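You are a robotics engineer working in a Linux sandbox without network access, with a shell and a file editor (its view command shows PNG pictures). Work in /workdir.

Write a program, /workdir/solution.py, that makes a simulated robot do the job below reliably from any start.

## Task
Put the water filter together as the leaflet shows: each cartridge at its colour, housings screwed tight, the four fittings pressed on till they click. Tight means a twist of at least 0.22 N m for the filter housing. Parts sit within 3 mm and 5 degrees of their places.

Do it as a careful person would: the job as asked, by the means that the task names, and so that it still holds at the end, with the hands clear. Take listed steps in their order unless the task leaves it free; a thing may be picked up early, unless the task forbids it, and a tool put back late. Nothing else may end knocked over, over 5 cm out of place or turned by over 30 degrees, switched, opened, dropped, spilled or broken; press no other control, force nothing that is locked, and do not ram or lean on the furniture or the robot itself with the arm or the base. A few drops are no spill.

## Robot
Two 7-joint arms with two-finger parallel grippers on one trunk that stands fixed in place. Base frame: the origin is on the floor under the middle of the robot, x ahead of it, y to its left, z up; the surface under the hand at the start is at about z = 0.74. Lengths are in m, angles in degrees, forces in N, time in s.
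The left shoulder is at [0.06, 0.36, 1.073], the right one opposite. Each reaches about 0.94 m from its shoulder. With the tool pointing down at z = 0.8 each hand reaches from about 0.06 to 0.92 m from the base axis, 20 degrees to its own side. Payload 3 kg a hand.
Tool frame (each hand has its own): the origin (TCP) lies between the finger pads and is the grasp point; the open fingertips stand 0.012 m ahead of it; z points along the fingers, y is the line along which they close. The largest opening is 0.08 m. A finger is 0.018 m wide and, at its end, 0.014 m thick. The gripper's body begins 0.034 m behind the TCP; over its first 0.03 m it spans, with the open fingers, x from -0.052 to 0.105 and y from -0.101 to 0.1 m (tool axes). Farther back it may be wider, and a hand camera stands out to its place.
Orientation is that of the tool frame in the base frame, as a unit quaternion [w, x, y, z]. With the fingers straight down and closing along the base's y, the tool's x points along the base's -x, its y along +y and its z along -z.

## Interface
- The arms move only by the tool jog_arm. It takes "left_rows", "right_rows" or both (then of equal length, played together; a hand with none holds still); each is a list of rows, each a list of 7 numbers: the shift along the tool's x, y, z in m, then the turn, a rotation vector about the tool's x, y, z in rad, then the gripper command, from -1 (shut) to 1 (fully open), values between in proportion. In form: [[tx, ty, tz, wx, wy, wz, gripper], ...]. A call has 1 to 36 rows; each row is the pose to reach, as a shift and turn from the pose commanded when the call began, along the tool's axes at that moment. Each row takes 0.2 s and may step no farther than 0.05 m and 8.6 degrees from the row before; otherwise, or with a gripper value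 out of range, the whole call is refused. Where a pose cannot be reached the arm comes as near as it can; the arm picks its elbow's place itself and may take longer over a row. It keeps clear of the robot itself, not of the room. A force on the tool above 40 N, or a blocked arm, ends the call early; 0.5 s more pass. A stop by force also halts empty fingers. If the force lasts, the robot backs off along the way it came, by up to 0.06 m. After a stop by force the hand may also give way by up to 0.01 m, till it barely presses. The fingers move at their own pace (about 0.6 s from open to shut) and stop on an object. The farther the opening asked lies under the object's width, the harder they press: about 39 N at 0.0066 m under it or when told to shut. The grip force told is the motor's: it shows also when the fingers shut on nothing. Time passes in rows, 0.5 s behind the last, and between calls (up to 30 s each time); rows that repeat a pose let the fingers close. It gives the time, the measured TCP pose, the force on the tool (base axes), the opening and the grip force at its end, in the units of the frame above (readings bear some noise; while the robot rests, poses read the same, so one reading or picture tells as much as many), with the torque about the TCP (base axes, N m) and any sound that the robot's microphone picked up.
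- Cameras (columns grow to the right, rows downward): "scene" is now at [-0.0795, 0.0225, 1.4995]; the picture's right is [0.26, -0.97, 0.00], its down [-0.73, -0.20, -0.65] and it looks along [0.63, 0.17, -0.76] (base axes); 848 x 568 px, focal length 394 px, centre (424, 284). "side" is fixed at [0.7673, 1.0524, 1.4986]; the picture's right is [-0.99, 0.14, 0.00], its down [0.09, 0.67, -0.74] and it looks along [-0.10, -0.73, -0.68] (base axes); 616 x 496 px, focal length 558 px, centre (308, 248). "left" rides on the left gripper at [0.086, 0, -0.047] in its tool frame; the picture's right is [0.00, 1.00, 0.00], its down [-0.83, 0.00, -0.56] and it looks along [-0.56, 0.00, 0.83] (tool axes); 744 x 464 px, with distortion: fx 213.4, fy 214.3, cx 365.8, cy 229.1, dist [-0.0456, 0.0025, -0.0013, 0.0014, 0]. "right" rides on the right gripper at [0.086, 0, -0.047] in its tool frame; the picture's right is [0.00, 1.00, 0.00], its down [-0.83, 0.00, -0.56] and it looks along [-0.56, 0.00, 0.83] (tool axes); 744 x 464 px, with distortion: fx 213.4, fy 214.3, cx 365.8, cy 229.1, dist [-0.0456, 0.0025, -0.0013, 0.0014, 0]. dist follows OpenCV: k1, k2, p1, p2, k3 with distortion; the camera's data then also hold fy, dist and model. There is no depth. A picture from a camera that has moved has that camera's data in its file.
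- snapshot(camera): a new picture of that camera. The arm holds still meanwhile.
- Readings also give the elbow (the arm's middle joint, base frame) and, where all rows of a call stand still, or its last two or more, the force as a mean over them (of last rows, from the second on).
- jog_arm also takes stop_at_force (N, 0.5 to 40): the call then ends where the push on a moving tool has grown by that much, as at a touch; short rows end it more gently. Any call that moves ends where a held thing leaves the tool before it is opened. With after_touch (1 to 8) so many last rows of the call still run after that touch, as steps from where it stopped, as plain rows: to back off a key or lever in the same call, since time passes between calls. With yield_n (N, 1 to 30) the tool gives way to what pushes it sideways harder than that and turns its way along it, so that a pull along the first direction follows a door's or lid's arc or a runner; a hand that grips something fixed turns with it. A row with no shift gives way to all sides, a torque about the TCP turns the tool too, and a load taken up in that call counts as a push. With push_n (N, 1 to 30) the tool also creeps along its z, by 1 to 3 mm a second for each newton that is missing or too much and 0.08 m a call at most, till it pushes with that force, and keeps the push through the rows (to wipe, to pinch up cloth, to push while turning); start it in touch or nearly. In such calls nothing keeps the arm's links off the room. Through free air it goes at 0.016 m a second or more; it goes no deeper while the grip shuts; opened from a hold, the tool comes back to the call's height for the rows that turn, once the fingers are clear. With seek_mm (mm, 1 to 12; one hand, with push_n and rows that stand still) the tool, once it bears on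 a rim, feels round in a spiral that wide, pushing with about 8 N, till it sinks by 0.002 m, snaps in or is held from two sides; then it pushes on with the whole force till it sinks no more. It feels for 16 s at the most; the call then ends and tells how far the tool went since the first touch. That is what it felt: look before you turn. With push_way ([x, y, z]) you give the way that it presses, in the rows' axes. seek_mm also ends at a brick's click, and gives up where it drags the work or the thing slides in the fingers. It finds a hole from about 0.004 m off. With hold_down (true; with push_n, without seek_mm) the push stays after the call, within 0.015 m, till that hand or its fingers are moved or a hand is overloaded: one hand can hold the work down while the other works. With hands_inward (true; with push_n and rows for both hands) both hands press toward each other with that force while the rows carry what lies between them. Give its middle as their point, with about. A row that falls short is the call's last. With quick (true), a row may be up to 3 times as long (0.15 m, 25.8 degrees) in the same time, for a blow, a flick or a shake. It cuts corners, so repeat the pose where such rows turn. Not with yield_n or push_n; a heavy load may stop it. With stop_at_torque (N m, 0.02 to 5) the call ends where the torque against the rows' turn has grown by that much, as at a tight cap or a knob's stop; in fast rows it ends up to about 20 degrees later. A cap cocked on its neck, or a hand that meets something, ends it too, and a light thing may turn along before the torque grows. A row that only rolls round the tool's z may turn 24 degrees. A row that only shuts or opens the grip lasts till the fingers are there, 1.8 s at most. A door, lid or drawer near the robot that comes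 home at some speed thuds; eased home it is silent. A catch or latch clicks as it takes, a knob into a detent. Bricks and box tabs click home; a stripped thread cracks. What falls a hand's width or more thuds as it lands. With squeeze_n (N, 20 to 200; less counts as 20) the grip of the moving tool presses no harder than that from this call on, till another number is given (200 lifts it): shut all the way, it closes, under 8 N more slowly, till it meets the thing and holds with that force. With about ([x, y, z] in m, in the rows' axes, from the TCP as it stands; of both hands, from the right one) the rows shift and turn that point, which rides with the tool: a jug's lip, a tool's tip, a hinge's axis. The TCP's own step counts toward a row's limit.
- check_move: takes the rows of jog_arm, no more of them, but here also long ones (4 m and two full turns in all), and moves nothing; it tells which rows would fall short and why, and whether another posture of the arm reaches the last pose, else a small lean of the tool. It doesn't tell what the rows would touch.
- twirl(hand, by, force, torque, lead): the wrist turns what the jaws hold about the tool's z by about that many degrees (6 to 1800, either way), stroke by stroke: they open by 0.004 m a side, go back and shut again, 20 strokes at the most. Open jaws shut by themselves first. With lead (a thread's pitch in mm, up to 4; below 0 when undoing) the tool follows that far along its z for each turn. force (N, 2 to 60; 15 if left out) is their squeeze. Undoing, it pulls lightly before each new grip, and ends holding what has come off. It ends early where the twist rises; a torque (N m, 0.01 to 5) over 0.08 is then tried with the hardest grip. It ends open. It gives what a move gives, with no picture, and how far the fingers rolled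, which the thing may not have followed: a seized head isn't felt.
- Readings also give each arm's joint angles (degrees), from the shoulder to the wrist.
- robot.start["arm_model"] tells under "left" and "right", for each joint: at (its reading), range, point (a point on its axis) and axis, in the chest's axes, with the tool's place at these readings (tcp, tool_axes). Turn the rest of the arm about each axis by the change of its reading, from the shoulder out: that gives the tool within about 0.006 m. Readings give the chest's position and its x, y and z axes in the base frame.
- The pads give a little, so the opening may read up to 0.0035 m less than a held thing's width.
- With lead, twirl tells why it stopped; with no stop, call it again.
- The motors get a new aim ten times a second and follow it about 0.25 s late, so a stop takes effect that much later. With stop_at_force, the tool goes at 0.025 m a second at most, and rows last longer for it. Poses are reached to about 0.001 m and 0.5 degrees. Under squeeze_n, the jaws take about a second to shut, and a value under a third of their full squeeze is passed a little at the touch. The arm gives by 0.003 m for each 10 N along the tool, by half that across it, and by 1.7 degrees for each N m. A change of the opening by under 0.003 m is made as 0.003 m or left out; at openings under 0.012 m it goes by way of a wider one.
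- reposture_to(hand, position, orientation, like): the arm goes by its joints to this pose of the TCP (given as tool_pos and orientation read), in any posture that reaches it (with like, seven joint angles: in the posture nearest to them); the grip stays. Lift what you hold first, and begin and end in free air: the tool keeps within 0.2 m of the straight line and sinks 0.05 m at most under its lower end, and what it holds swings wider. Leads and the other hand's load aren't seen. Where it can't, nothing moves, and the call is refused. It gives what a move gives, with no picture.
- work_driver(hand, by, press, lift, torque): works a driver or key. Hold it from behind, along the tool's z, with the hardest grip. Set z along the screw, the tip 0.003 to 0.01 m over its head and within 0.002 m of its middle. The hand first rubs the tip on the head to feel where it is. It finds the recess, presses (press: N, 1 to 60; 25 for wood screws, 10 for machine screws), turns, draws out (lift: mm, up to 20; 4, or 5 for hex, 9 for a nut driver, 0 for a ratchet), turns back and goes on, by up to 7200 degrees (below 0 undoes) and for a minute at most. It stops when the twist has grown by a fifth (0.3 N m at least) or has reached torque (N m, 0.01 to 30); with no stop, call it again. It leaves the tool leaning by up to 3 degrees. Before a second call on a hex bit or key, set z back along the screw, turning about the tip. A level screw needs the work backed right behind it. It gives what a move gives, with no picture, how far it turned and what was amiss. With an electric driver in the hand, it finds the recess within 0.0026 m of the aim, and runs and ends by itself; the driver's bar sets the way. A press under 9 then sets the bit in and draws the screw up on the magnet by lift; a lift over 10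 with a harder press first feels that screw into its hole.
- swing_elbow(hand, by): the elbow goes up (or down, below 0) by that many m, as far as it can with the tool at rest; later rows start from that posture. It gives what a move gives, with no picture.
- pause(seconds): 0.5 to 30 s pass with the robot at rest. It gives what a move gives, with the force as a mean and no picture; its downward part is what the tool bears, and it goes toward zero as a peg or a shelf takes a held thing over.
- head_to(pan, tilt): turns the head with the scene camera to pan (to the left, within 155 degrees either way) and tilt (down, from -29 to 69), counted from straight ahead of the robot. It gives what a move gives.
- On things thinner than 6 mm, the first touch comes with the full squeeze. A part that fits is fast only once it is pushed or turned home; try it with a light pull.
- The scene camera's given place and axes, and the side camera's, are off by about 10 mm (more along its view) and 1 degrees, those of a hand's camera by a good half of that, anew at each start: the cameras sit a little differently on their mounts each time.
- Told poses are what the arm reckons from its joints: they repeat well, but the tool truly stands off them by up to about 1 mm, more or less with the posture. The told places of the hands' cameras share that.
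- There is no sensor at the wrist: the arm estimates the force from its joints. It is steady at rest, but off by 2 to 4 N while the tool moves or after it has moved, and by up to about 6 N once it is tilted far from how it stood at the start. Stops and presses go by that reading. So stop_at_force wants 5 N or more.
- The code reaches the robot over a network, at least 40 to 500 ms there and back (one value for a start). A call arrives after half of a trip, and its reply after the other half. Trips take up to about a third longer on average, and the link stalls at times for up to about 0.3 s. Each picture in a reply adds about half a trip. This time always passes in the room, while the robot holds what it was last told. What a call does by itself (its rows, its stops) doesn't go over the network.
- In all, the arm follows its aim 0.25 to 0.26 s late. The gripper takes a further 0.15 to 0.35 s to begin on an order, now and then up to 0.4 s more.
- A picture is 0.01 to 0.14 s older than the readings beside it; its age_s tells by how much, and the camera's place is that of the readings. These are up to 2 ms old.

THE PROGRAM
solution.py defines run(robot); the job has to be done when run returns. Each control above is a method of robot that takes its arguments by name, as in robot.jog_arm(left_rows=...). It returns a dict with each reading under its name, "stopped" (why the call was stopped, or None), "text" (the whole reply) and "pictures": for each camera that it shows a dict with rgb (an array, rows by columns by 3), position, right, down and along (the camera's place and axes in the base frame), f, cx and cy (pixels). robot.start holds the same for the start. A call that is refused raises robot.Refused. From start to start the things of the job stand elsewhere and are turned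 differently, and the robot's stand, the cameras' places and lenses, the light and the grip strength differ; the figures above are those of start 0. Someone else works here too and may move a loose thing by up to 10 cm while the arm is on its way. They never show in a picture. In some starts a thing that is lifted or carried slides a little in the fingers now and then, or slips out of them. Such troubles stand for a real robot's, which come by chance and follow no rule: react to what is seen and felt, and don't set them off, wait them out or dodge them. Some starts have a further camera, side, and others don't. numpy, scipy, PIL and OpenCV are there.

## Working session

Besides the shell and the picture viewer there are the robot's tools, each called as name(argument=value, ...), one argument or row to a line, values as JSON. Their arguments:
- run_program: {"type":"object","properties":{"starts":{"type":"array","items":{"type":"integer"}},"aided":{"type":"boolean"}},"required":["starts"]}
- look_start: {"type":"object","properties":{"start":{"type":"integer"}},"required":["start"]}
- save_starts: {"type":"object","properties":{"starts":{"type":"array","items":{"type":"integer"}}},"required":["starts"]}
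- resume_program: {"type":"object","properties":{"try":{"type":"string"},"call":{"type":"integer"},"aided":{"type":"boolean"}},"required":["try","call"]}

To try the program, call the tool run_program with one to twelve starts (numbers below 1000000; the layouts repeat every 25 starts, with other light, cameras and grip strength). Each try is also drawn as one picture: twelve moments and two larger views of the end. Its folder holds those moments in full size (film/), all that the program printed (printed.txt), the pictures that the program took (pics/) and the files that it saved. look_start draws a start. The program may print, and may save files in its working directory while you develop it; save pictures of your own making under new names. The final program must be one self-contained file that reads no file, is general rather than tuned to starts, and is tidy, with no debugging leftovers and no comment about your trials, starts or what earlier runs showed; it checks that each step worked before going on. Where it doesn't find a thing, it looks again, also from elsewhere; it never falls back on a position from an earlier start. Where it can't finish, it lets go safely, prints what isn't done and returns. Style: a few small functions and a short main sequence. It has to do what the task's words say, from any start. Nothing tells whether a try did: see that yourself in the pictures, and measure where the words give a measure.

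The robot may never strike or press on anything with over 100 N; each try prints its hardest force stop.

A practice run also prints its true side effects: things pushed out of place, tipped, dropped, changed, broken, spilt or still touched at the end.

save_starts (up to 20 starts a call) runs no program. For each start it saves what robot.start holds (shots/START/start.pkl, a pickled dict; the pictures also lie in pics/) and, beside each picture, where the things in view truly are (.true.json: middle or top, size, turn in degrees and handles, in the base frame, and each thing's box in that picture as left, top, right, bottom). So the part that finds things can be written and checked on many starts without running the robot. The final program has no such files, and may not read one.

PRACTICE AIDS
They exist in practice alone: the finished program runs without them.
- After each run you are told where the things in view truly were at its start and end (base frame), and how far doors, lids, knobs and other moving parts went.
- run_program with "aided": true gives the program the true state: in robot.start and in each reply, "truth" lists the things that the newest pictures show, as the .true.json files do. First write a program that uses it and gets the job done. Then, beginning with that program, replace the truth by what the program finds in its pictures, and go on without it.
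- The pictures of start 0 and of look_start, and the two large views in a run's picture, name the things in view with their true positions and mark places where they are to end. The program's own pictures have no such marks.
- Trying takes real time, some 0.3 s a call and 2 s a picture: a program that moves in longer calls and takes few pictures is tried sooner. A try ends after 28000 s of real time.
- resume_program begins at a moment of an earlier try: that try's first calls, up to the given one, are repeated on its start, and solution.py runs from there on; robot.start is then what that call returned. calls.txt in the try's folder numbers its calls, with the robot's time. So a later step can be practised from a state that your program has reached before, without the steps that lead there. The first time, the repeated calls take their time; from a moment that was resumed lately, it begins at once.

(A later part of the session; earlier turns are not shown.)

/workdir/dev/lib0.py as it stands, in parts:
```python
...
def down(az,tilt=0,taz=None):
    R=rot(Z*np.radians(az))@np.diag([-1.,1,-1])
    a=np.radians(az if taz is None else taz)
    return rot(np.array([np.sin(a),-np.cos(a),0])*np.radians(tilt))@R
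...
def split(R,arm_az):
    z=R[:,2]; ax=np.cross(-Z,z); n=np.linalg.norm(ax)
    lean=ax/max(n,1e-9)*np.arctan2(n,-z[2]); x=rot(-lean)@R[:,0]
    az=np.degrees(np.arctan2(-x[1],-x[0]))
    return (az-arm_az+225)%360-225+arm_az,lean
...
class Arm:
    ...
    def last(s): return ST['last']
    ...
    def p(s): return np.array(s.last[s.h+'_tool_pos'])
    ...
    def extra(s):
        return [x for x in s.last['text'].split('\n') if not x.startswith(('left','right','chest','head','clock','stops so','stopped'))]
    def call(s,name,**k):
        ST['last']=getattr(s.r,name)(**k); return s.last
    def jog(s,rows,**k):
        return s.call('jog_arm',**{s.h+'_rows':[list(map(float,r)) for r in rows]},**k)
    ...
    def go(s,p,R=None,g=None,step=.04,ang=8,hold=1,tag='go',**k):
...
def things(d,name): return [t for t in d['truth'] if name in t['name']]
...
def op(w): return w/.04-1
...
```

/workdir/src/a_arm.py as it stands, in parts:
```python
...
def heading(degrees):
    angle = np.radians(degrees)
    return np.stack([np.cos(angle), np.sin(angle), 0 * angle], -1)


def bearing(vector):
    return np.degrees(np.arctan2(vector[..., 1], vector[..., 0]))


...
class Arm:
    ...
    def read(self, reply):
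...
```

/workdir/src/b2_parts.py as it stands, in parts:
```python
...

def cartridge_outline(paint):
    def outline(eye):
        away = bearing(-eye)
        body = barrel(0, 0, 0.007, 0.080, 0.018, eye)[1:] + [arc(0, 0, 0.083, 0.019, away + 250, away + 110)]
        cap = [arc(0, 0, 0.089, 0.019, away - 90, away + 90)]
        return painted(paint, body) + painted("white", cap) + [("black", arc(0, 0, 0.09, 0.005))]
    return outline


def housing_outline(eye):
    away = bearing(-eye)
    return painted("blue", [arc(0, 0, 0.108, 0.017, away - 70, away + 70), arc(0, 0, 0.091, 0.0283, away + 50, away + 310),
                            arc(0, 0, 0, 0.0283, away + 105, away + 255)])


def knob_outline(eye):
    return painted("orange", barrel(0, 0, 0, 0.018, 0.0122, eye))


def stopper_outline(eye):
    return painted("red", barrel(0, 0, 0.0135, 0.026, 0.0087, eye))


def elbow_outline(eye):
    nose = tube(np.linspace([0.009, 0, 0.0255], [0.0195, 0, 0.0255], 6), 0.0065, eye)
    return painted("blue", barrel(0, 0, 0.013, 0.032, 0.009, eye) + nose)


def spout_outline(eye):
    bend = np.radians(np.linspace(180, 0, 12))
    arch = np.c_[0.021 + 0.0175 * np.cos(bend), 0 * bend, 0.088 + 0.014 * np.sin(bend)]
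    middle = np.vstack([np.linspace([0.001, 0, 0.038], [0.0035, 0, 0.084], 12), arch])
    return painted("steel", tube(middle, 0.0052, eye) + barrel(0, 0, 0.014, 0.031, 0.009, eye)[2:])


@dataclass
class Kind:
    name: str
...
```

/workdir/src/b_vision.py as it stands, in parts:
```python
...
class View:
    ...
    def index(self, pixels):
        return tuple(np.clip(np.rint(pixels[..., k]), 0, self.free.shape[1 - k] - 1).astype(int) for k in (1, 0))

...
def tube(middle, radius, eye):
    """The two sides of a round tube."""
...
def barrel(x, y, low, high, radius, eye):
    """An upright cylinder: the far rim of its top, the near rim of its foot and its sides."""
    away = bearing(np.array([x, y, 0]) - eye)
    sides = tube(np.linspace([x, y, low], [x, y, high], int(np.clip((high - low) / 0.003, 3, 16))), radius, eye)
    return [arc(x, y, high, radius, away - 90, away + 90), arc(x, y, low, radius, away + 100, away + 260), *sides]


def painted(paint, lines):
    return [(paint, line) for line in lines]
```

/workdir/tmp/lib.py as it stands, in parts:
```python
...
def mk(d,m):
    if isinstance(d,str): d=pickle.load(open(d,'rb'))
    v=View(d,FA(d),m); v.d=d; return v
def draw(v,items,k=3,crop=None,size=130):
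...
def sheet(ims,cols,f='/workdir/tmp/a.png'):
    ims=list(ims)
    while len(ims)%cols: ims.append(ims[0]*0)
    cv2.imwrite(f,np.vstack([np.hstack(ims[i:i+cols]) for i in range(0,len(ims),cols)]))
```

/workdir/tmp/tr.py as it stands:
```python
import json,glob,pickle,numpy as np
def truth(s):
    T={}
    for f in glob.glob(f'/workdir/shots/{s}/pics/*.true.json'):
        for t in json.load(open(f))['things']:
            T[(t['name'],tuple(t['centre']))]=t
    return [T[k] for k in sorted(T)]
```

View /workdir/start0/pics/000_scene.png

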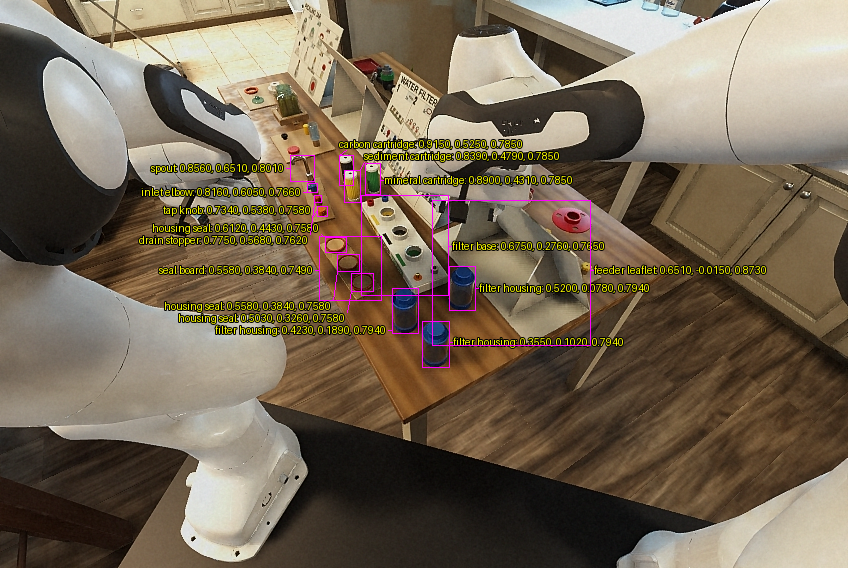

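View /workdir/start0/pics/000_side.png

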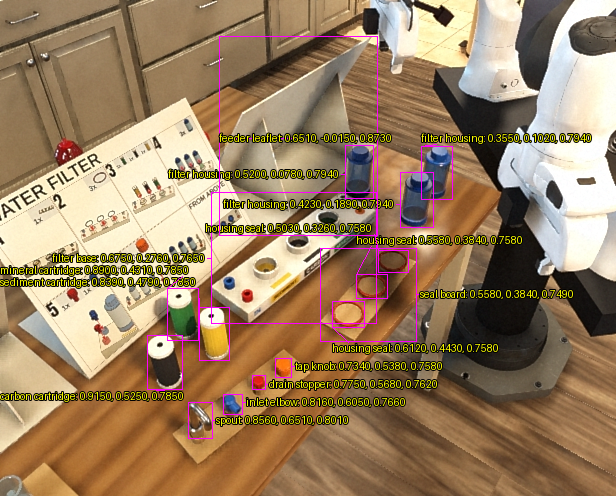

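```bash
cd /workdir; python - <<'E'
s=open('src/b2_parts.py').read()
a=s.index('def cartridge_outline'); b=s.index('@dataclass')
new='''def cartridge_outline(paint):
    def outline(eye):
        away = bearing(-eye)
        body = barrel(0, 0, 0.008, 0.080, 0.0185, eye)[1:] + [arc(0, 0, 0.082, 0.0192, away + 250, away + 110)]
        caps = [arc(0, 0, 0.0895, 0.0183, away - 90, away + 90), arc(0, 0, 0.0012, 0.0191, away + 110, away + 250)]
        return painted(paint, body) + painted("white", caps) + [("black", arc(0, 0, 0.0899, 0.0047))]
    return outline


def housing_outline(eye):
    away = bearing(-eye)
    return painted("blue", [arc(0, 0, z, radius, away + start, away + end) for z, radius, start, end in (
        (0.1072, 0.0173, -70, 70), (0.0913, 0.0274, 40, 90), (0.0913, 0.0274, -90, -40), (0.0876, 0.0276, 100, 260),
        (0.014, 0.0284, 255, 105), (0.0006, 0.0284, 105, 255))])


def knob_outline(eye):
    return painted("orange", barrel(0, 0, 0, 0.0186, 0.0115, eye)[:1] + barrel(0, 0, 0, 0.017, 0.0122, eye)[1:])


def stopper_outline(eye):
    return painted("red", barrel(0, 0, 0.0138, 0.0264, 0.0083, eye))


def elbow_outline(eye):
    nose = tube(np.linspace([0.009, 0, 0.0257], [0.02, 0, 0.0257], 6), 0.0064, eye)
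    return painted("blue", barrel(0, 0, 0.014, 0.033, 0.0089, eye) + nose)


def spout_outline(eye):
    bend = np.radians(np.linspace(180, 0, 12))
    arch = np.c_[0.021 + 0.0175 * np.cos(bend), 0 * bend, 0.088 + 0.014 * np.sin(bend)]
    middle = np.vstack([np.linspace([0.001, 0, 0.038], [0.0035, 0, 0.084], 12), arch])
    return painted("steel", tube(middle, 0.0052, eye) + barrel(0, 0, 0.014, 0.031, 0.009, eye)[2:])


'''
open('src/b2_parts.py','w').write(s[:a]+new+s[b:])
E
(ulimit -v 2500000; timeout 560 python tmp/t3.py); cat tmp/t7.py
```

```text
019_start25 seal 3/56/0 sing 3/16/0 ment 1/45/15 rbon 1/37/18 eral 1/33/19 knob 1/60/12 pper 1/50/27 lbow 1/33/22 pout 1/15/10 2s
019_start26 seal 3/67/0 sing 3/26/0 ment 1/48/20 rbon 1/63/19 eral 1/44/20 knob 1/60/13 pper 1/56/31 lbow 1/27/16 pout 1/13/9 2s
020_start27 seal 3/62/0 sing 3/26/0 ment 1/46/31 rbon 1/65/18 eral 1/47/32 knob 1/63/15 pper 1/60/28 lbow 1/34/19 pout 1/13/11 2s
020_start29 seal 3/59/0 sing 3/26/0 ment 1/44/19 rbon 1/52/19 eral 1/42/20 knob 1/69/16 pper 1/53/24 lbow 1/31/11 pout 0/100/10 2s
020_start31 seal 3/61/0 sing 3/31/0 ment 1/38/21 rbon 1/38/20 eral 1/54/16 knob 1/66/17 pper 1/59/25 lbow 1/32/16 pout 1/9/0 2s
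020_start32 seal 3/68/0 sing 3/25/0 ment 1/48/19 rbon 1/54/17 eral 1/54/20 knob 1/52/13 pper 1/50/27 lbow 1/39/15 pout 0/100/12 2s
020_start34 seal 3/63/0 sing 2/29/9 ment 1/49/12 rbon 1/38/16 eral 1/40/18 knob 1/55/15 pper 1/53/25 lbow 1/28/15 pout 1/9/11 2s
020_start37 seal 3/64/0 sing 3/21/0 ment 1/35/16 rbon 1/36/14 eral 1/29/16 knob 1/49/27 pper 1/55/31 lbow 1/30/0 pout 0/100/16 2s
020_start38 seal 3/63/0 sing 3/18/0 ment 1/45/30 rbon 1/58/15 eral 1/37/30 knob 1/41/15 pper 1/52/27 lbow 1/37/0 pout 0/100/12 2s
020_start39 seal 3/71/0 sing 3/24/0 ment 1/43/26 rbon 1/64/15 eral 1/45/27 knob 1/63/16 pper 1/58/26 lbow 1/36/13 pout 1/12/10 2s
020_start41 seal 3/68/0 sing 3/26/0 ment 1/35/23 rbon 1/50/20 eral 1/57/24 knob 1/60/14 pper 1/75/31 lbow 1/32/21 pout 0/100/8 2s
020_start46 seal 3/65/0 sing 3/22/0 ment 1/44/14 rbon 1/41/18 eral 1/35/20 knob 1/52/16 pper 1/48/25 lbow 1/36/16 pout 0/100/9 2s
exec(open('tmp/geo.py').read())
L=lambda *n:[mk('runs/'+k+'.pkl',m3) for k in n]; ims=[]
def go(make,p0,sets,sp,size=110,dz=.02,w=(6,4,3,2,1.5,1.5)):
    o,P=geofit(make,p0,[(V,np.array(p,float)) for V,p in sets],np.array(sp,float),windows=w); print(P)
    for (V,_),p in zip(sets,P): ims.extend(cv2.resize(draw(v,[(o,p)],3,p[:3]+UP*dz,size),(470,470),interpolation=cv2.INTER_AREA) for v in V[:4])
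def cart(rb,lo,hi,rc,zc,rt,zt,rh,zh,rf,zf):
    def o(eye):
        a=bearing(-eye); body=[arc(0,0,lo,rb,a+110,a+250)]+tube(np.linspace([0,0,.012],[0,0,.076],14),rb,eye)+[arc(0,0,zc,rc,a+240,a+120)]
        return painted('yellow',body)+painted('white',[arc(0,0,zt,rt,a-90,a+90),arc(0,0,zf,rf,a+110,a+250)])+[('black',arc(0,0,zh,rh))]
    return o
go(cart,dict(rb=.018,lo=.007,hi=.08,rc=.019,zc=.083,rt=.019,zt=.089,rh=.005,zh=.09,rf=.019,zf=.0),[(L('014_start3/c0','007_start3/fit0','004_start3/fit','007_start3/near0','007_start3/cal3'),[.8252,.5062,.74,0,0,0])],[.003,.003,0,0,0,0],210,.06)
def hou(zk,rk,zs,rs,zb,rb,zs2,rs2,zb2):
    def o(eye):
        a=bearing(-eye)
        return painted('blue',[arc(0,0,zk,rk,a-70,a+70),arc(0,0,zs,rs,a+100,a+260),arc(0,0,zs2,rs2,a-90,a-40),arc(0,0,zs2,rs2,a+40,a+90),arc(0,0,zb,rb,a+110,a+250),arc(0,0,zb2,rb,a+250,a+110)])
    return o
go(hou,dict(zk=.108,rk=.017,zs=.089,rs=.0283,zb=0,rb=.0283,zs2=.092,rs2=.028,zb2=.014),[(L('014_start3/h0','007_start3/hou0','007_start3/hou1','007_start3/cal0','007_start3/fing1'),[.4243,.1555,.74,0,0,0])],[.003,.003,0,0,0,0],230,.07)
def knob(lo,hi,r,rt):
    def o(e):
        a=bearing(-e); return painted('orange',[arc(0,0,hi,rt,a-90,a+90),arc(0,0,lo,r,a+100,a+260)]+tube(np.linspace([0,0,.001],[0,0,.016],6),r,e))
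    return o
go(knob,dict(lo=0,hi=.018,r=.0122,rt=.0122),[(L('007_start3/fit0','004_start3/fit','007_start3/fing1','007_start3/cal0'),[.7012,.5328,.748,0,0,0])],[.003,.003,0,0,0,0],70,.01)
sheet(ims,4)
```

```bash
cd /workdir; cat > tmp/t8.py <<'E'
exec(open('tmp/lib.py').read())
sys.path.insert(0,'tmp')
from tr import truth
for s in range(25):
    T=truth(s); g=lambda n:[t for t in T if n in t['name']][0]
    k=np.array(g('knob')['centre']); y=g('knob')['yaw']+180; A,B=heading(y),heading(y+90)
    print(s,*[np.round([(np.array(g(n)['centre'])-k)@A*1000,(np.array(g(n)['centre'])-k)@B*1000,g(n)['yaw']-g('knob')['yaw']],1) for n in('stopper','elbow','spout')],g('spout')['size'])
C=pickle.load(open('tmp/cal2.pkl','rb')); ims=[]
for f,(m,base) in C.items():
    D={d['tag']:d for d in pickle.load(open(f,'rb'))}; v=mk(D['s0'],m)
    t=[t for d in D.values() for t in d['truth'] if t['name']=='spout'][0]
    ims.append(draw(v,[],3,np.array(t['centre']),130))
sheet(ims,4)
E
python tmp/t8.py
```

```text
0 [50.8  0.2  0. ] [105.7   6.    0. ] [165.1  19.7   0. ] [0.019, 0.053, 0.106]
1 [50.2  0.4  0. ] [104.9   6.2   0. ] [164.8  19.7   0. ] [0.019, 0.053, 0.106]
2 [50.2 -0.2  0. ] [105.5   4.5   0. ] [165.1  17.6   0. ] [0.019, 0.053, 0.106]
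3 [49.7 -0.1  0. ] [104.2   6.5   0. ] [164.3  20.4   0. ] [0.019, 0.053, 0.106]
4 [49.5  0.3  0. ] [104.5   6.5   0. ] [164.9  19.9   0. ] [0.019, 0.053, 0.106]
5 [49.6 -0.6  0. ] [104.5   4.7   0. ] [164.3  18.3   0. ] [0.019, 0.053, 0.106]
6 [49.6  0.6  0. ] [105.3   6.6   0. ] [165.2  20.4   0. ] [0.019, 0.053, 0.106]
7 [50.2  0.2  0. ] [105.3   5.4   0. ] [165.2  18.4   0. ] [0.019, 0.053, 0.106]
8 [49.   0.2  0. ] [104.7   5.3   0. ] [164.4  18.7   0. ] [0.019, 0.053, 0.106]
9 [50.2 -0.4  0. ] [105.3   4.4   0. ] [165.6  17.8   0. ] [0.019, 0.053, 0.106]
10 [49.8  0.5  0. ] [105.1   5.3   0. ] [165.6  19.6   0. ] [0.019, 0.053, 0.106]
11 [49.2  0.5  0. ] [104.8   6.2   0. ] [165.   19.6   0. ] [0.019, 0.053, 0.106]
12 [49.6  0.2  0. ] [104.4   6.6   0. ] [164.6  20.4   0. ] [0.019, 0.053, 0.106]
13 [49.5  0.   0. ] [104.7   5.7   0. ] [164.8  19.1   0. ] [0.019, 0.053, 0.106]
14 [49.5 -0.6  0. ] [104.6   4.7   0. ] [164.5  17.7   0. ] [0.019, 0.053, 0.106]
15 [49.7  0.1  0. ] [105.3   5.7   0. ] [165.1  19.4   0. ] [0.019, 0.053, 0.106]
16 [50.2 -0.1  0. ] [105.    5.9   0. ] [165.   18.6   0. ] [0.019, 0.053, 0.106]
17 [50.4  0.6  0. ] [104.8   5.7   0. ] [165.   19.6   0. ] [0.019, 0.053, 0.106]
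18 [49.6 -0.3  0. ] [104.8   5.6   0. ] [165.2  19.8   0. ] [0.019, 0.053, 0.106]
19 [50.2 -0.5  0. ] [105.1   5.8   0. ] [165.3  19.7   0. ] [0.019, 0.053, 0.106]
20 [50.3  0.9  0. ] [105.1   5.8   0. ] [165.3  19.7   0. ] [0.019, 0.053, 0.106]
21 [50.   0.8  0. ] [105.1   5.2   0. ] [164.5  18.9   0. ] [0.019, 0.053, 0.106]
22 [50.2  0.6  0. ] [105.5   6.2   0. ] [165.5  18.9   0. ] [0.019, 0.053, 0.106]
23 [50.2  0.2  0. ] [105.3   5.4   0. ] [165.2  18.4   0. ] [0.019, 0.053, 0.106]
24 [50.   0.1  0. ] [105.    5.2   0. ] [165.4  18.2   0. ] [0.019, 0.053, 0.106]
```

View /workdir/tmp/a.png

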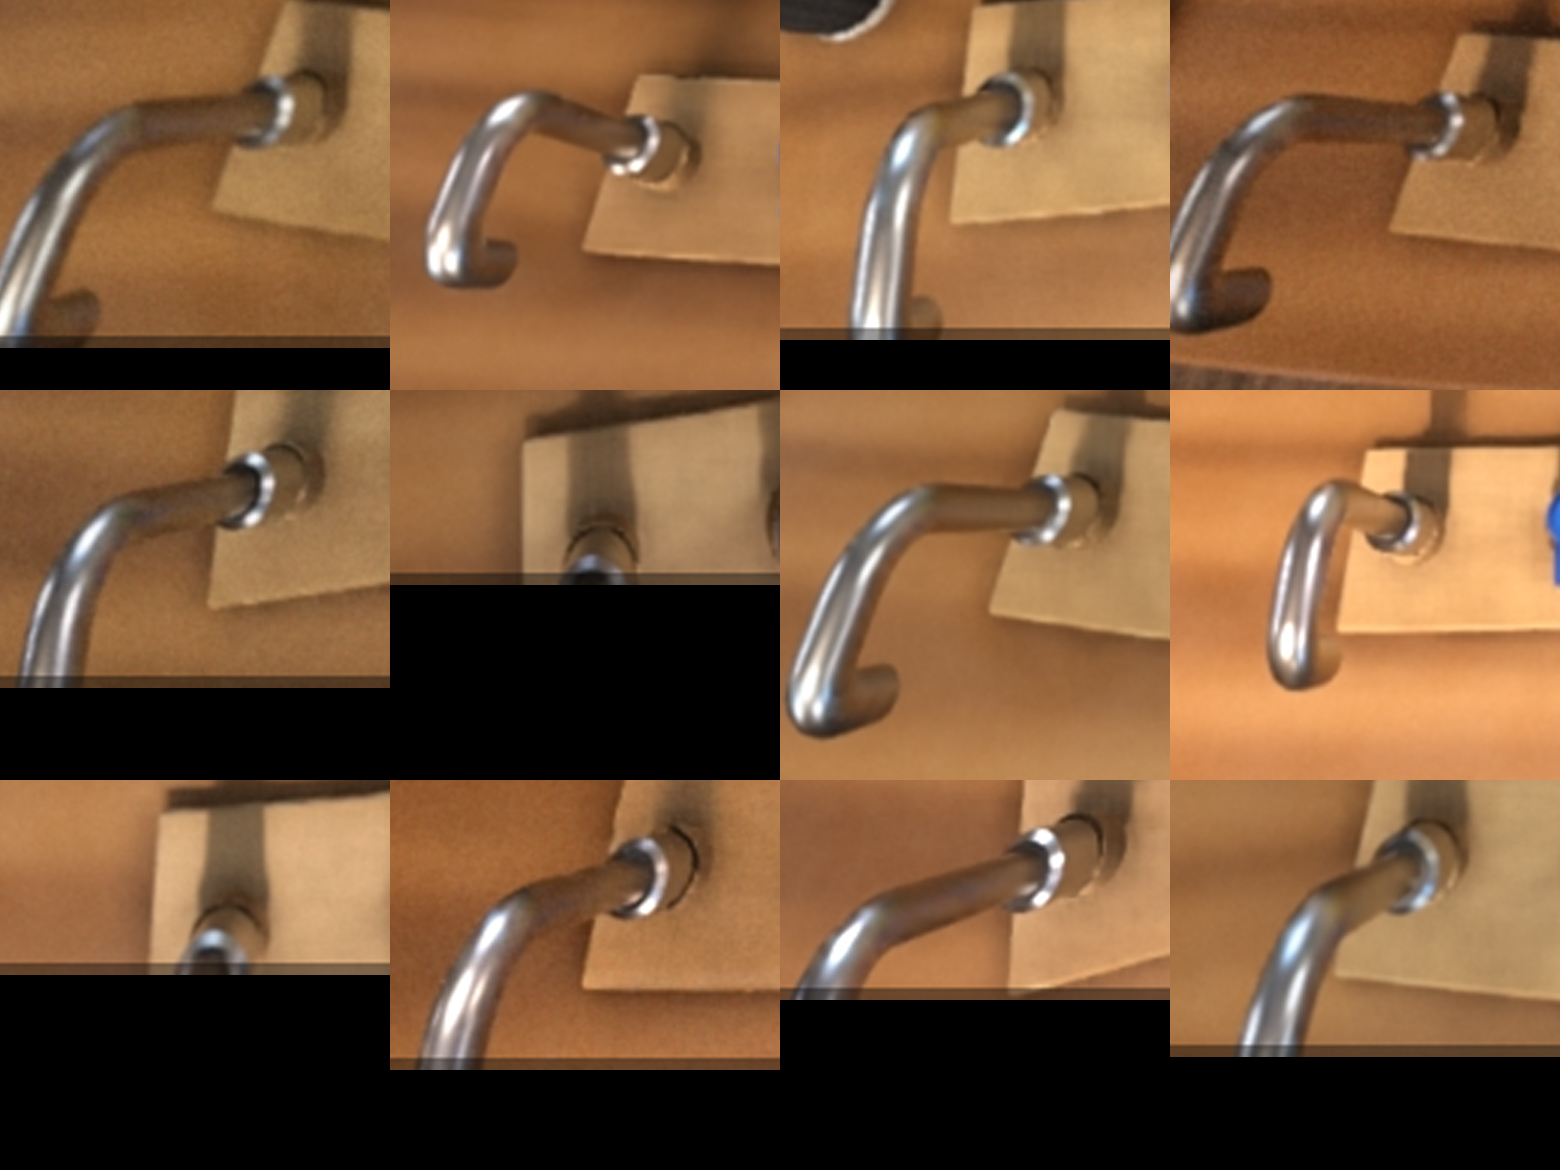

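```bash
cd /workdir; for f in e10 e11 e12 e13 e14; do echo "#### $f"; cat dev/$f.py; done; grep -n "def " dev/lib0.py; tail -25 runs/017_start3/printed.txt | cut -c1-220
```

```text
#### e10
def run(robot):
    L=Arm(robot,'left')
    def show(tag,name):
        d=L.snap(tag)
        t=min(things(d,name),key=lambda t:np.linalg.norm(np.array(t['centre'])-L.p))
        b=things(d,'filter base')
        print('  >>',tag,t['tilt'],t['centre'],t['foot_top_z'],t['yaw'],b and b[0]['centre'])
    R=down(0,5); c=np.array([.8245,.506,.820])
    L.go(L.p+Z*.08,g=1); L.go(c+Z*.08,R); L.go(c,R,step=.02,hold=2); show('c0','sedi')
    L.jog([[0,0,0,0,0,0,-1]],squeeze_n=40); L.g=-1; L.rep('close'); L.go(c+Z*.07,R); show('c1','sedi')
    R=down(-45,5)
    for k,off in enumerate((.003,.002,.001,0)):
        L.go(bp(.088,off,.874),R,hold=2); show(f'c2{k}','sedi')
        L.go(bp(.088,off,.862),R,step=.002,stop_at_force=14,hold=2); show(f'c3{k}','sedi')
        if L.p[2]<.865: break
    L.go(bp(.088,off,.852),R,step=.002,stop_at_force=20,hold=2); show('c4','sedi')
    L.go(L.p,R,g=1,hold=3); L.go(L.p+Z*.06,R); show('c5','sedi')
    R=down(-45); c=np.array([.4235,.155,.840])
    L.go(np.array([*L.p[:2],.95])); L.go(c+Z*.10,R); L.go(c,R,step=.01,hold=2); show('h0','housing')
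    L.jog([[0,0,0,0,0,0,-1]],squeeze_n=200); L.g=-1; L.rep('close'); L.go(c+Z*.14,R); show('h1','filter housing')
    L.go(bp(.088,0,.972),R,hold=2); show('h2','filter housing')
    L.go(bp(.088,0,.895),R,step=.004,stop_at_force=10,hold=2); show('h3','filter housing')
    L.go(bp(.088,0,.875),R,step=.002,stop_at_force=10,hold=2); show('h4','filter housing')
#### e11
def run(robot):
    L=Arm(robot,'left')
    def show(tag,name='filter housing'):
        d=L.snap(tag)
        t=min(things(d,name),key=lambda t:np.linalg.norm(np.array(t['centre'])-L.p))
        b=things(d,'filter base'); c=things(d,'sedi')
        print('  >>',tag,t['tilt'],t['centre'],t['foot_top_z'],t['yaw'],b and (b[0]['centre'],b[0]['yaw']),c and c[0]['foot_top_z'])
    L.g=-1
    for k in range(9):
        L.jog([[0,0,0,0,0,np.radians(20*j),-1] for j in range(1,8)] ,push_n=8,stop_at_torque=.35); L.rep('turn'); show(f't{k}')
        if L.last['stopped']: break
        p=L.p; L.jog([[0,0,0,0,0,0,op(.066)]]); 
        L.jog([[0,0,0,0,0,-np.radians(20*j),op(.066)] for j in range(1,8)]); L.jog([[0,0,0,0,0,0,-1]]); L.rep('back')
    L.call('pause',seconds=1); L.rep('pause')
#### e12
def run(robot):
    L=Arm(robot,'left'); L.g=-1
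    def show(tag,name='filter housing'):
        d=robot.snapshot(camera='left')
        t=min(things(d,name),key=lambda t:np.linalg.norm(np.array(t['centre'])-L.p))
        b=things(d,'filter base')
        print(tag,'az %.1f'%split(L.R,0)[0],'T',L.last['left_ft_torque'],'F',L.last['left_ft_force'],t['foot_top_z'],t['yaw'],b and b[0]['yaw'],(L.last['stopped'] or '')[:60],L.extra())
    show('0')
    for k in range(20):
        L.jog([[0,0,0,0,0,np.radians(j),-1] for j in (2,4,4,4,4)]); show(k)
#### e13
def run(robot):
    L=Arm(robot,'left')
    def show(tag,name):
        d=L.snap(tag); t=things(d,name); b=things(d,'filter base')
        if t: t=t[0]; print('  >>',tag,t['tilt'],t['centre'],t['foot_top_z'],t['yaw'],b and b[0]['centre'])
    def push(p,R,name,tag,zs):
        for k,z in enumerate(zs):
            L.go(p+Z*z,R,step=.002,hold=3); show(f'{tag}p{k}',name)
    def pick(c,R,name,tag,w):
        L.go(np.array([*L.p[:2],.92])); L.go(np.array([*c[:2],.92]),R,g=op(w)); L.go(c+Z*.02,R,step=.02); L.go(c,R,step=.004,hold=2,stop_at_force=10); show(tag+'0',name)
        L.jog([[0,0,0,0,0,0,-1]],squeeze_n=200); L.g=-1; L.rep('close'); show(tag+'1',name); L.go(c+Z*.02,R,step=.004); L.go(c+Z*.11,R); show(tag+'2',name)
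    R=down(50); c=np.array([.734,.571,.775]); pick(c,R,'stopper','s',.04)
    p=bp(.158,.024,.775+.026); L.go(p+Z*.05,R); L.go(p+Z*.018,R,step=.01,hold=2); show('s3','stopper')
    push(p,R,'stopper','s',(.008,.004,0,-.003,-.006)); L.go(L.p+Z*.002,R); L.jog([[0,0,0,0,0,0,0]]); L.g=0; L.go(L.p+Z*.05,R); show('s4','stopper')
    n=np.array([-.766,.643,0]); R=down(50,12); c=np.array([.7682,.6135,.778])+.0055*n; pick(c,R,'elbow','e',.05)
    R=down(np.degrees(BY)+25,12); p=bp(.158,-.022,.778+.026)+.0055*R[:,1]; L.go(p+Z*.05,R); L.go(p+Z*.018,R,step=.01,hold=2); show('e3','elbow')
    push(p,R,'elbow','e',(.008,.004,0,-.003,-.006))
    L.go(L.p+Z*.002,R); R=down(np.degrees(BY),12); p=bp(.158,-.022,L.p[2])+.0055*R[:,1]; L.go(p,R,ang=3,hold=2); show('e4','elbow')
    push(p,R,'elbow','f',(-.003,-.006))
    L.go(L.p+Z*.002,R); L.jog([[0,0,0,0,0,0,.2]]); L.g=.2; L.go(L.p+Z*.05,R); show('e5','elbow')
#### e14
def run(robot):
    L=Arm(robot,'left'); Rr=Arm(robot,'right'); rep=Arm.rep; Arm.rep=lambda s,t='':None
    Rr.go(Rr.p+Z*.08); Rr.go(np.array([.35,-.40,1.15]),down(0))
    cp,cR=L.p,L.R
    def mv(p,R,step=.04,hold=1):
        nonlocal cp,cR
        a0,l0=split(cR,L.azi(cp)); a1,l1=split(R,L.azi(p))
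        n=max(1,int(np.ceil(max(np.linalg.norm(p-cp)/step,(abs(a1-a0)+np.degrees(np.linalg.norm(l1-l0)))/8))))
        rows=[[*(cR.T@(p-cp)*t),*Rot.from_matrix(cR.T@rot(l0+(l1-l0)*t)@down(a0+(a1-a0)*t)).as_rotvec(),1] for t in np.arange(1,n+1)/n]
        L.jog(rows+[rows[-1]]*hold); cp,cR=p,R
        return np.r_[(L.p-p)*1000,np.degrees(Rot.from_matrix(L.R@R.T).as_rotvec())].round(1)
    rng=np.random.default_rng(0)
    for k in range(14):
        p=np.array([.62,.36,.95])+rng.uniform(-1,1,3)*[.1,.1,.0]; az=rng.uniform(-100,50); R=down(az,rng.uniform(0,15))
        print(k,mv(p,R),mv(p-Z*.03,R,.01,2),mv(p-Z*.04,R,.002,2),mv(p-Z*.04,R,.002,2))
    R=down(12,50); mv(np.array([.75,.50,.97]),R)
    for lean in (40,52):
      for d in (.885,.895,.905,.915):
        R=down(12,lean); p=np.array([.06+d*np.cos(.21),.36+d*np.sin(.21),.824])
        r=robot.check_move(left_rows=[[*map(float,cR.T@(p-cp)),*map(float,Rot.from_matrix(cR.T@R).as_rotvec()),1.]])
        print(lean,d,r['text'][:230].replace('\n',' | '))
    print(list(r))
5:def uvz(u,v,z): return u*U+v*V+z*Z
6:def rot(v): return Rot.from_rotvec(v).as_matrix()
7:def down(az,tilt=0,taz=None):
12:def split(R,arm_az):
19:    def __init__(s,robot,hand):
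26:    def last(s): return ST['last']
28:    def p(s): return np.array(s.last[s.h+'_tool_pos'])
30:    def R(s):
32:    def rep(s,tag=''):
35:    def extra(s):
37:    def call(s,name,**k):
39:    def jog(s,rows,**k):
41:    def azi(s,p): return np.degrees(np.arctan2(*(p-s.sh)[1::-1]))
42:    def go(s,p,R=None,g=None,step=.04,ang=8,hold=1,tag='go',**k):
59:    def snap(s,name,cam=None):
64:    def look(s,name,c,R,**k):
66:def things(d,name): return [t for t in d['truth'] if name in t['name']]
68:def bp(a,b,z): return BO+a*BA+b*BB+z*Z
69:def op(w): return w/.04-1
70:def fine(L,p,R,**k):
72:def tr(d,name):
go err 0.0005 0.04 t 171.5 [0.764  0.6175 0.8878] F [1.2, 0.4, 1.9] T [-0.15, -0.03, -0.11] w 0.0281 40.3 q [ -2  45 -21  86  12  42  25]  []
  >> e2 0 [0.764, 0.617, 0.876] [0.858, 0.894] -130.0 [0.656, 0.292, 0.765]
go err 0.0010 0.18 t 173.8 [0.7843 0.3879 0.854 ] F [2.2, 0.1, 1.5] T [-0.14, 0.15, 0.09] w 0.0281 39.9 q [ 22  48 -28  87  12  45  63]  []
go err 0.0005 0.33 t 175.7 [0.7837 0.389  0.8216] F [2.2, 1.3, 2.5] T [-0.25, 0.07, 0.07] w 0.0281 39.6 q [ 21  51 -27  87  13  42  63]  []
  >> e3 0 [0.784, 0.389, 0.81] [0.792, 0.828] -111.0 [0.656, 0.292, 0.765]
go err 0.0006 0.35 t 178.1 [0.7839 0.3891 0.8118] F [1.9, 1.0, 2.0] T [-0.1, 0.03, 0.04] w 0.0281 39.7 q [ 20  52 -26  86  14  42  63]  []
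  >> ep0 0 [0.784, 0.388, 0.8] [0.782, 0.818] -111.0 [0.656, 0.292, 0.765]
go err 0.0002 0.43 t 179.9 [0.7836 0.3888 0.8082] F [1.1, 4.2, 1.1] T [-0.3, -0.02, 0.09] w 0.0281 40.0 q [ 21  52 -26  87  13  41  63]  []
  >> ep1 0 [0.784, 0.388, 0.796] [0.778, 0.814] -111.0 [0.656, 0.292, 0.765]
go err 0.0014 0.18 t 181.9 [0.7838 0.3888 0.8054] F [1.9, 4.8, 2.2] T [0.02, -0.11, 0.07] w 0.0281 39.8 q [ 20  53 -26  86  14  41  63]  []
  >> ep2 0 [0.784, 0.388, 0.794] [0.776, 0.811] -111.0 [0.656, 0.292, 0.765]
go err 0.0043 0.20 t 183.9 [0.784  0.3888 0.8053] F [-1.2, 4.3, 11.2] T [0.03, -0.04, 0.04] w 0.0281 40.2 q [ 20  53 -26  86  14  41  63]  []
  >> ep3 0 [0.784, 0.388, 0.793] [0.776, 0.811] -111.0 [0.656, 0.292, 0.765]
go err 0.0063 0.43 t 186.1 [0.7839 0.3891 0.8043] F [-5.0, 6.2, 20.7] T [-0.03, 0.04, 0.09] w 0.0281 39.5 q [ 20  53 -26  86  14  40  63]  ['heard: snap']
  >> ep4 0 [0.784, 0.388, 0.792] [0.774, 0.81] -112.0 [0.656, 0.292, 0.765]
go err 0.0020 0.26 t 187.3 [0.784  0.3891 0.8043] F [-3.2, 6.0, 17.1] T [-0.14, 0.02, -0.13] w 0.0279 40.7 q [ 20  53 -26  86  13  41  63]  []
go err 0.0028 0.98 t 190.6 [0.7841 0.3894 0.8019] F [-3.2, 3.1, 13.9] T [-0.22, -0.13, 0.19] w 0.0283 39.9 q [ 15  50 -19  90  10  33  40]  []
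  >> e4 0 [0.785, 0.388, 0.792] [0.775, 0.81] -112.0 [0.657, 0.291, 0.765]
go err 0.0015 0.35 t 192.2 [0.7842 0.3894 0.8017] F [-6.5, 2.0, 14.1] T [-0.26, -0.16, 0.23] w 0.0281 39.9 q [ 15  50 -18  90  10  33  38]  []
  >> fp0 0 [0.785, 0.388, 0.792] [0.775, 0.81] -112.0 [0.657, 0.291, 0.765]
go err 0.0035 0.55 t 193.9 [0.7855 0.3892 0.8014] F [-7.9, 0.3, 19.9] T [-0.28, -0.11, -0.03] w 0.0281 39.9 q [ 14  50 -18  90  10  33  38]  []
  >> fp1 0 [0.786, 0.388, 0.792] [0.775, 0.81] -112.0 [0.657, 0.292, 0.765]
go err 0.0020 0.32 t 195.2 [0.7855 0.3892 0.8014] F [-5.8, -0.6, 16.1] T [-0.33, -0.14, 0.0] w 0.0281 39.8 q [ 14  50 -18  90  10  33  38]  []
go err 0.0093 1.13 t 198.4 [0.7858 0.3907 0.8422] F [1.1, 0.9, 1.1] T [-0.09, 0.06, -0.02] w 0.0483 0.0 q [ 16  46 -20  90   9  38  40]  []
  >> e5 0 [0.781, 0.394, 0.792] [0.775, 0.81] -110.0 [0.655, 0.295, 0.765]
```

```bash
cd /workdir; cat > tmp/t9.py <<'E'
exec(open('tmp/lib.py').read())
sys.path.insert(0,'tmp')
from tr import truth
import collections
R=collections.defaultdict(list)
for s in range(25):
    T=truth(s); b=[t for t in T if t['name']=='filter base'][0]; y=b['yaw']+180; o=np.array(b['centre'])+.004*heading(y)
    for t in T:
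        c=np.array(t['centre']); R[t['name']].append([(c[0]+c[1])/2**.5,(c[1]-c[0])/2**.5,(c-o)@heading(y),(c-o)@heading(y+90),t['yaw']])
for k,v in R.items():
    v=np.array(v); print(k,len(v),v.min(0).round(3),v.max(0).round(3))
D=pickle.load(open('runs/019_start25/views.pkl','rb')); print(D[1]['truth'][:3])
E
python tmp/t9.py; python - <<'E'
import re
print(open('/workdir/tmp/tr.py').read())
E
```

```text
carbon cartridge 25 [   0.919   -0.32     0.253   -0.067 -171.   ] [  1.093  -0.156   0.428   0.157 -98.   ]
drain stopper 25 [   0.882   -0.159    0.172    0.102 -144.   ] [   0.955   -0.1      0.286    0.195 -121.   ]
feeder leaflet 25 [ 0.45  -0.471 -0.265 -0.223 45.   ] [ 0.45  -0.471 -0.191 -0.155 45.   ]
filter base 25 [   0.651   -0.298   -0.004   -0.    -143.   ] [   0.693   -0.256   -0.004    0.    -127.   ]
filter housing 75 [   0.281   -0.33    -0.41    -0.073 -168.   ] [  0.473  -0.107  -0.196   0.175 -97.   ]
housing seal 75 [   0.506   -0.187   -0.19     0.105 -152.   ] [   0.8     -0.11     0.117    0.168 -126.   ]
inlet elbow 25 [   0.937   -0.153    0.227    0.097 -144.   ] [   1.006   -0.095    0.342    0.207 -121.   ]
mineral cartridge 25 [   0.914   -0.341    0.23    -0.072 -156.   ] [  1.036  -0.203   0.377   0.101 -95.   ]
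seal board 18 [   0.585   -0.162   -0.111    0.105 -152.   ] [   0.703   -0.115    0.037    0.159 -125.   ]
sediment cartridge 25 [   0.881   -0.331    0.219   -0.063 -164.   ] [   0.967   -0.194    0.3      0.099 -111.   ]
spout 25 [   0.996   -0.145    0.285    0.096 -144.   ] [   1.066   -0.081    0.403    0.236 -121.   ]
tap knob 25 [   0.832   -0.16     0.122    0.103 -144.   ] [   0.906   -0.1      0.237    0.193 -121.   ]
feeder flower 6 [ 0.334 -0.64  -0.403 -0.395 45.   ] [ 0.484 -0.64  -0.158 -0.307 45.   ]
[{'name': 'filter base', 'centre': [0.675, 0.276, 0.765], 'size': [0.37, 0.096, 0.05], 'yaw': -139.0, 'tilt': 0, 'foot_top_z': [0.74, 0.79]}, {'name': 'housing seal', 'centre': [0.612, 0.443, 0.758], 'size': [0.057, 0.057, 0.004], 'yaw': -133.0, 'tilt': 0, 'foot_top_z': [0.756, 0.761]}, {'name': 'sediment cartridge', 'centre': [0.839, 0.479, 0.785], 'size': [0.038, 0.038, 0.09], 'yaw': -147.0, 'tilt': 0, 'foot_top_z': [0.74, 0.83]}]
import json,glob,pickle,numpy as np
def truth(s):
    T={}
    for f in glob.glob(f'/workdir/shots/{s}/pics/*.true.json'):
        for t in json.load(open(f))['things']:
            T[(t['name'],tuple(t['centre']))]=t
    return [T[k] for k in sorted(T)]
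```

```bash
cd /workdir; cat > dev/e15.py <<'E'
def run(robot):
    L=Arm(robot,'left')
    def show(tag,name='filter housing'):
        d=robot.snapshot(camera='left')
        t=min(things(d,name),key=lambda t:np.linalg.norm(np.array(t['centre'])-L.p))
        b=things(d,'filter base')
        print(tag,'az %.1f'%split(L.R,0)[0],L.p,t['tilt'],t['foot_top_z'],t['yaw'],b and (b[0]['centre'],b[0]['yaw']))
    show('0')
    for k,by in enumerate((100,600,600,100)):
        L.call('twirl',hand='left',by=by,force=30,torque=.3,lead=4); print(L.last['text'].split('left_tool_pos')[0][:500], [l for l in L.last['text'].split('\n') if not l.startswith(('left_','right_','chest','head ','clock'))],L.last['stopped'],L.last['left_ft_force'],L.last['left_gripper_width']); show(k)
    print(list(L.last))
E
cat dev/lib0.py dev/e15.py > solution.py
```

```text
(no output)
```

resume_program(
  try="014_start3",
  call=124,
  aided=true,
)

```text
start 3: the program ran to its end; ended at 270 s after 9 calls; force stops 0; side effects: none; picture: runs/021_start3/film.png
truly, at the start (base frame, m): filter base middle [0.657, 0.292, 0.765], turned -137.0 degrees; housing seal middle [0.641, 0.465, 0.758], turned -129.0 degrees; sediment cartridge middle [0.825, 0.506, 0.785], turned -142.0 degrees; housing seal middle [0.591, 0.402, 0.758], turned -129.0 degrees; carbon cartridge middle [0.894, 0.563, 0.785], turned -148.0 degrees; housing seal middle [0.542, 0.34, 0.758], turned -129.0 degrees; mineral cartridge middle [0.942, 0.522, 0.785], turned -149.0 degrees; filter housing middle [0.513, 0.091, 0.794], turned -153.0 degrees; filter housing middle [0.424, 0.155, 0.794], turned -162.0 degrees; filter housing middle [0.441, 0.004, 0.794], turned -133.0 degrees; spout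 middle [0.792, 0.672, 0.801], turned -130.0 degrees; tap knob middle [0.702, 0.533, 0.758], turned -130.0 degrees; inlet elbow middle [0.764, 0.617, 0.766], turned -130.0 degrees; drain stopper middle [0.734, 0.571, 0.762], turned -130.0 degrees; feeder leaflet middle [0.651, -0.015, 0.873], turned 45.0 degrees; seal board middle [0.592, 0.402, 0.749], turned -128.0 degrees
truly, at the end (base frame, m): filter base middle [0.657, 0.294, 0.765], turned -137.0 degrees; housing seal middle [0.725, 0.357, 0.776], turned -129.0 degrees; sediment cartridge middle [0.725, 0.357, 0.821], turned 171.0 degrees; housing seal middle [0.659, 0.297, 0.776], turned -128.0 degrees; carbon cartridge middle [0.894, 0.563, 0.785], turned -148.0 degrees; housing seal middle [0.596, 0.237, 0.776], turned -130.0 degrees; mineral cartridge middle [0.942, 0.522, 0.785], turned -149.0 degrees; filter housing middle [0.513, 0.091, 0.794], turned -153.0 degrees; filter housing middle [0.724, 0.357, 0.832], turned 10.0 degrees; filter housing middle [0.441, 0.004, 0.794], turned -133.0 degrees; spout middle [0.792, 0.672, 0.801], turned -130.0 degrees; tap knob middle [0.702, 0.533, 0.758], turned -130.0 degrees; inlet elbow middle [0.764, 0.617, 0.766], turned -130.0 degrees; drain stopper middle [0.734, 0.571, 0.762], turned -130.0 degrees; seal board middle [0.591, 0.403, 0.749], turned -128.0 degrees; water filter leaflet middle [0.961, 0.298, 0.873], turned -135.0 degrees
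0 az -44.9 [0.7228 0.3548 0.888 ] 0 [0.789, 0.897] -162.0 ([0.656, 0.292, 0.765], -137.0)
clock: 185.6
 ['stops so far: 1, the hardest at 40 N', 'fingers rolled: 100.0', 'strokes: 2'] None [2.0, 1.2, 1.5] 0.0686
0 az -145.2 [0.7223 0.3546 0.8868] 0 [0.787, 0.895] 98.0 ([0.656, 0.292, 0.765], -137.0)
clock: 226.9
 ['stops so far: 1, the hardest at 40 N', 'fingers rolled: 600.0', 'strokes: 4'] None [0.6, 0.8, 1.8] 0.0688
1 az -205.5 [0.7226 0.3547 0.8822] 0 [0.781, 0.889] -143.0 ([0.656, 0.292, 0.765], -137.0)
clock: 257.5
 ['stops so far: 1, the hardest at 40 N', 'fingers rolled: 190.0', 'strokes: 2', 'stopped: the grip shut on nothing'] the grip shut on nothing [1.5, 1.2, 1.3] 0.035
2 az -35.5 [0.7241 0.356  0.8833] 0 [0.779, 0.887] 21.0 ([0.657, 0.293, 0.765], -137.0)
clock: 270.0
 ['stops so far: 1, the hardest at 40 N', 'fingers rolled: 1.0', 'strokes: 2', 'stopped: the twist at the wrist rose to the torque asked for'] the twist at the wrist rose to the torque asked for [1.3, 1.2, -0.3] 0.054
3 az -45.8 [0.7242 0.3558 0.883 ] 0 [0.778, 0.886] 10.0 ([0.657, 0.294, 0.765], -137.0)
['stopped', 'text', 'clock', 'left_tool_pos', 'left_orientation', 'left_ft_force', 'left_mean force', 'left_ft_torque', 'left_gripper_width', 'left_finger_force', 'left_joint angles', 'left_elbow', 'right_tool_pos', 'right_orientation', 'right_ft_force', 'right_mean force', 'right_ft_torque', 'right_gripper_width', 'right_finger_force', 'right_joint angles', 'right_elbow', 'chest position', 'chest axes', 'head pan, tilt', 'stops so far', 'fingers rolled', 'strokes', 'truth', 'pictures']
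```

```bash
cd /workdir; tail -4 runs/021_start3/calls.txt | cut -c1-150; cat > dev/e16.py <<'E'
def run(robot):
    L=Arm(robot,'left'); rep=Arm.rep; Arm.rep=lambda s,t='':None
    def show(tag,name='filter housing'):
        d=robot.snapshot(camera='left')
        t=min(things(d,name),key=lambda t:np.linalg.norm(np.array(t['centre'])-L.p))
        b=things(d,'filter base')
        print(tag,'az %.1f'%split(L.R,0)[0],L.p[2],L.last['left_ft_torque'][2],L.last['left_ft_force'],t['foot_top_z'],t['yaw'],b and (b[0]['yaw']),(L.last['stopped'] or '')[:30],L.extra())
    L.jog([[0,0,0,0,0,0,op(.07)]]); L.g=op(.07); p=L.p.copy(); p[2]=.872; L.go(p,down(0),hold=2); L.jog([[0,0,0,0,0,0,-1]],squeeze_n=200); L.g=-1; show('0')
    L.jog([[0,0,0,0,0,0,-1]]*8,push_n=10); show('push')
    for k in range(2):
        L.jog([[0,0,0,0,0,np.radians(3*j),-1] for j in range(1,9)],push_n=10,stop_at_torque=.3); show('slow')
    for k in range(4):
        L.jog([[0,0,0,0,0,np.radians(j),-1] for j in (2,4,4,4)],push_n=10); show('on')
    for k in range(5):
        L.jog([[0,0,0,0,0,np.radians(j),-1] for j in (2,4,4,4)],push_n=28); show('hard')
E
cat dev/lib0.py dev/e16.py > solution.py
```

```text
130 257.5 s twirl
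131 257.6 s snapshot
132 270.0 s twirl
133 270.1 s snapshot
```

resume_program(
  try="021_start3",
  call=133,
  aided=true,
)

```text
start 3: the program ran to its end; ended at 295 s after 28 calls; force stops 0; side effects: wf housing1 is still touched; picture: runs/022_start3/film.png
truly, at the start (base frame, m): filter base middle [0.657, 0.292, 0.765], turned -137.0 degrees; housing seal middle [0.641, 0.465, 0.758], turned -129.0 degrees; sediment cartridge middle [0.825, 0.506, 0.785], turned -142.0 degrees; housing seal middle [0.591, 0.402, 0.758], turned -129.0 degrees; carbon cartridge middle [0.894, 0.563, 0.785], turned -148.0 degrees; housing seal middle [0.542, 0.34, 0.758], turned -129.0 degrees; mineral cartridge middle [0.942, 0.522, 0.785], turned -149.0 degrees; filter housing middle [0.513, 0.091, 0.794], turned -153.0 degrees; filter housing middle [0.424, 0.155, 0.794], turned -162.0 degrees; filter housing middle [0.441, 0.004, 0.794], turned -133.0 degrees; spout middle [0.792, 0.672, 0.801], turned -130.0 degrees; tap knob middle [0.702, 0.533, 0.758], turned -130.0 degrees; inlet elbow middle [0.764, 0.617, 0.766], turned -130.0 degrees; drain stopper middle [0.734, 0.571, 0.762], turned -130.0 degrees; feeder leaflet middle [0.651, -0.015, 0.873], turned 45.0 degrees; seal board middle [0.592, 0.402, 0.749], turned -128.0 degrees
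truly, at the end (base frame, m): filter base middle [0.651, 0.301, 0.765], turned -142.0 degrees; housing seal middle [0.724, 0.359, 0.776], turned -134.0 degrees; sediment cartridge middle [0.724, 0.359, 0.821], turned 167.0 degrees; housing seal middle [0.654, 0.304, 0.776], turned -133.0 degrees; carbon cartridge middle [0.894, 0.563, 0.785], turned -148.0 degrees; housing seal middle [0.586, 0.249, 0.776], turned -134.0 degrees; mineral cartridge middle [0.942, 0.522, 0.785], turned -149.0 degrees; filter housing middle [0.513, 0.091, 0.794], turned -153.0 degrees; filter housing middle [0.723, 0.358, 0.832], turned 2.0 degrees; filter housing middle [0.441, 0.004, 0.794], turned -133.0 degrees; spout middle [0.792, 0.672, 0.801], turned -130.0 degrees; tap knob middle [0.702, 0.533, 0.758], turned -130.0 degrees; inlet elbow middle [0.764, 0.617, 0.766], turned -130.0 degrees; drain stopper middle [0.734, 0.571, 0.762], turned -130.0 degrees; seal board middle [0.591, 0.403, 0.749], turned -128.0 degrees; water filter leaflet middle [0.961, 0.298, 0.873], turned -135.0 degrees
0 az 0.2 0.8718 -0.15 [-0.1, -0.3, 0.8] [0.778, 0.886] 10.0 -137.0  []
push az 0.1 0.8717 0.06 [-4.2, -0.2, 9.8] [0.778, 0.886] 10.0 -137.0  []
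slow az -0.9 0.8716 -0.58 [2.9, 0.7, 1.9] [0.778, 0.886] 10.0 -137.0 stopped in row 2 (left hand):  []
slow az -1.6 0.8716 -0.2 [1.5, 0.0, 2.8] [0.778, 0.886] 10.0 -137.0 stopped in row 2 (left hand):  []
on az -3.0 0.8714 0.84 [-1.9, -1.1, 12.0] [0.778, 0.886] 9.0 -137.0  []
on az -6.5 0.8715 1.08 [-0.2, 1.8, 9.4] [0.778, 0.886] 7.0 -137.0  []
on az -11.9 0.8716 0.34 [-1.9, 1.6, 12.4] [0.778, 0.886] 3.0 -142.0  []
on az -14.9 0.8713 0.94 [0.9, 1.9, 10.2] [0.778, 0.886] 3.0 -142.0  []
hard az -19.5 0.8715 0.51 [-2.3, 3.6, 28.0] [0.778, 0.886] 3.0 -142.0  []
hard az -23.2 0.8715 0.59 [4.1, -0.3, 27.0] [0.778, 0.886] 2.0 -142.0  []
hard az -28.6 0.8707 -0.04 [5.1, -1.0, 27.4] [0.778, 0.886] 2.0 -142.0  []
hard az -31.8 0.8686 0.44 [4.2, -3.2, 26.7] [0.778, 0.886] 2.0 -142.0  []
hard az -35.6 0.8667 0.78 [-0.3, -3.7, 26.6] [0.778, 0.886] 2.0 -142.0  []
```

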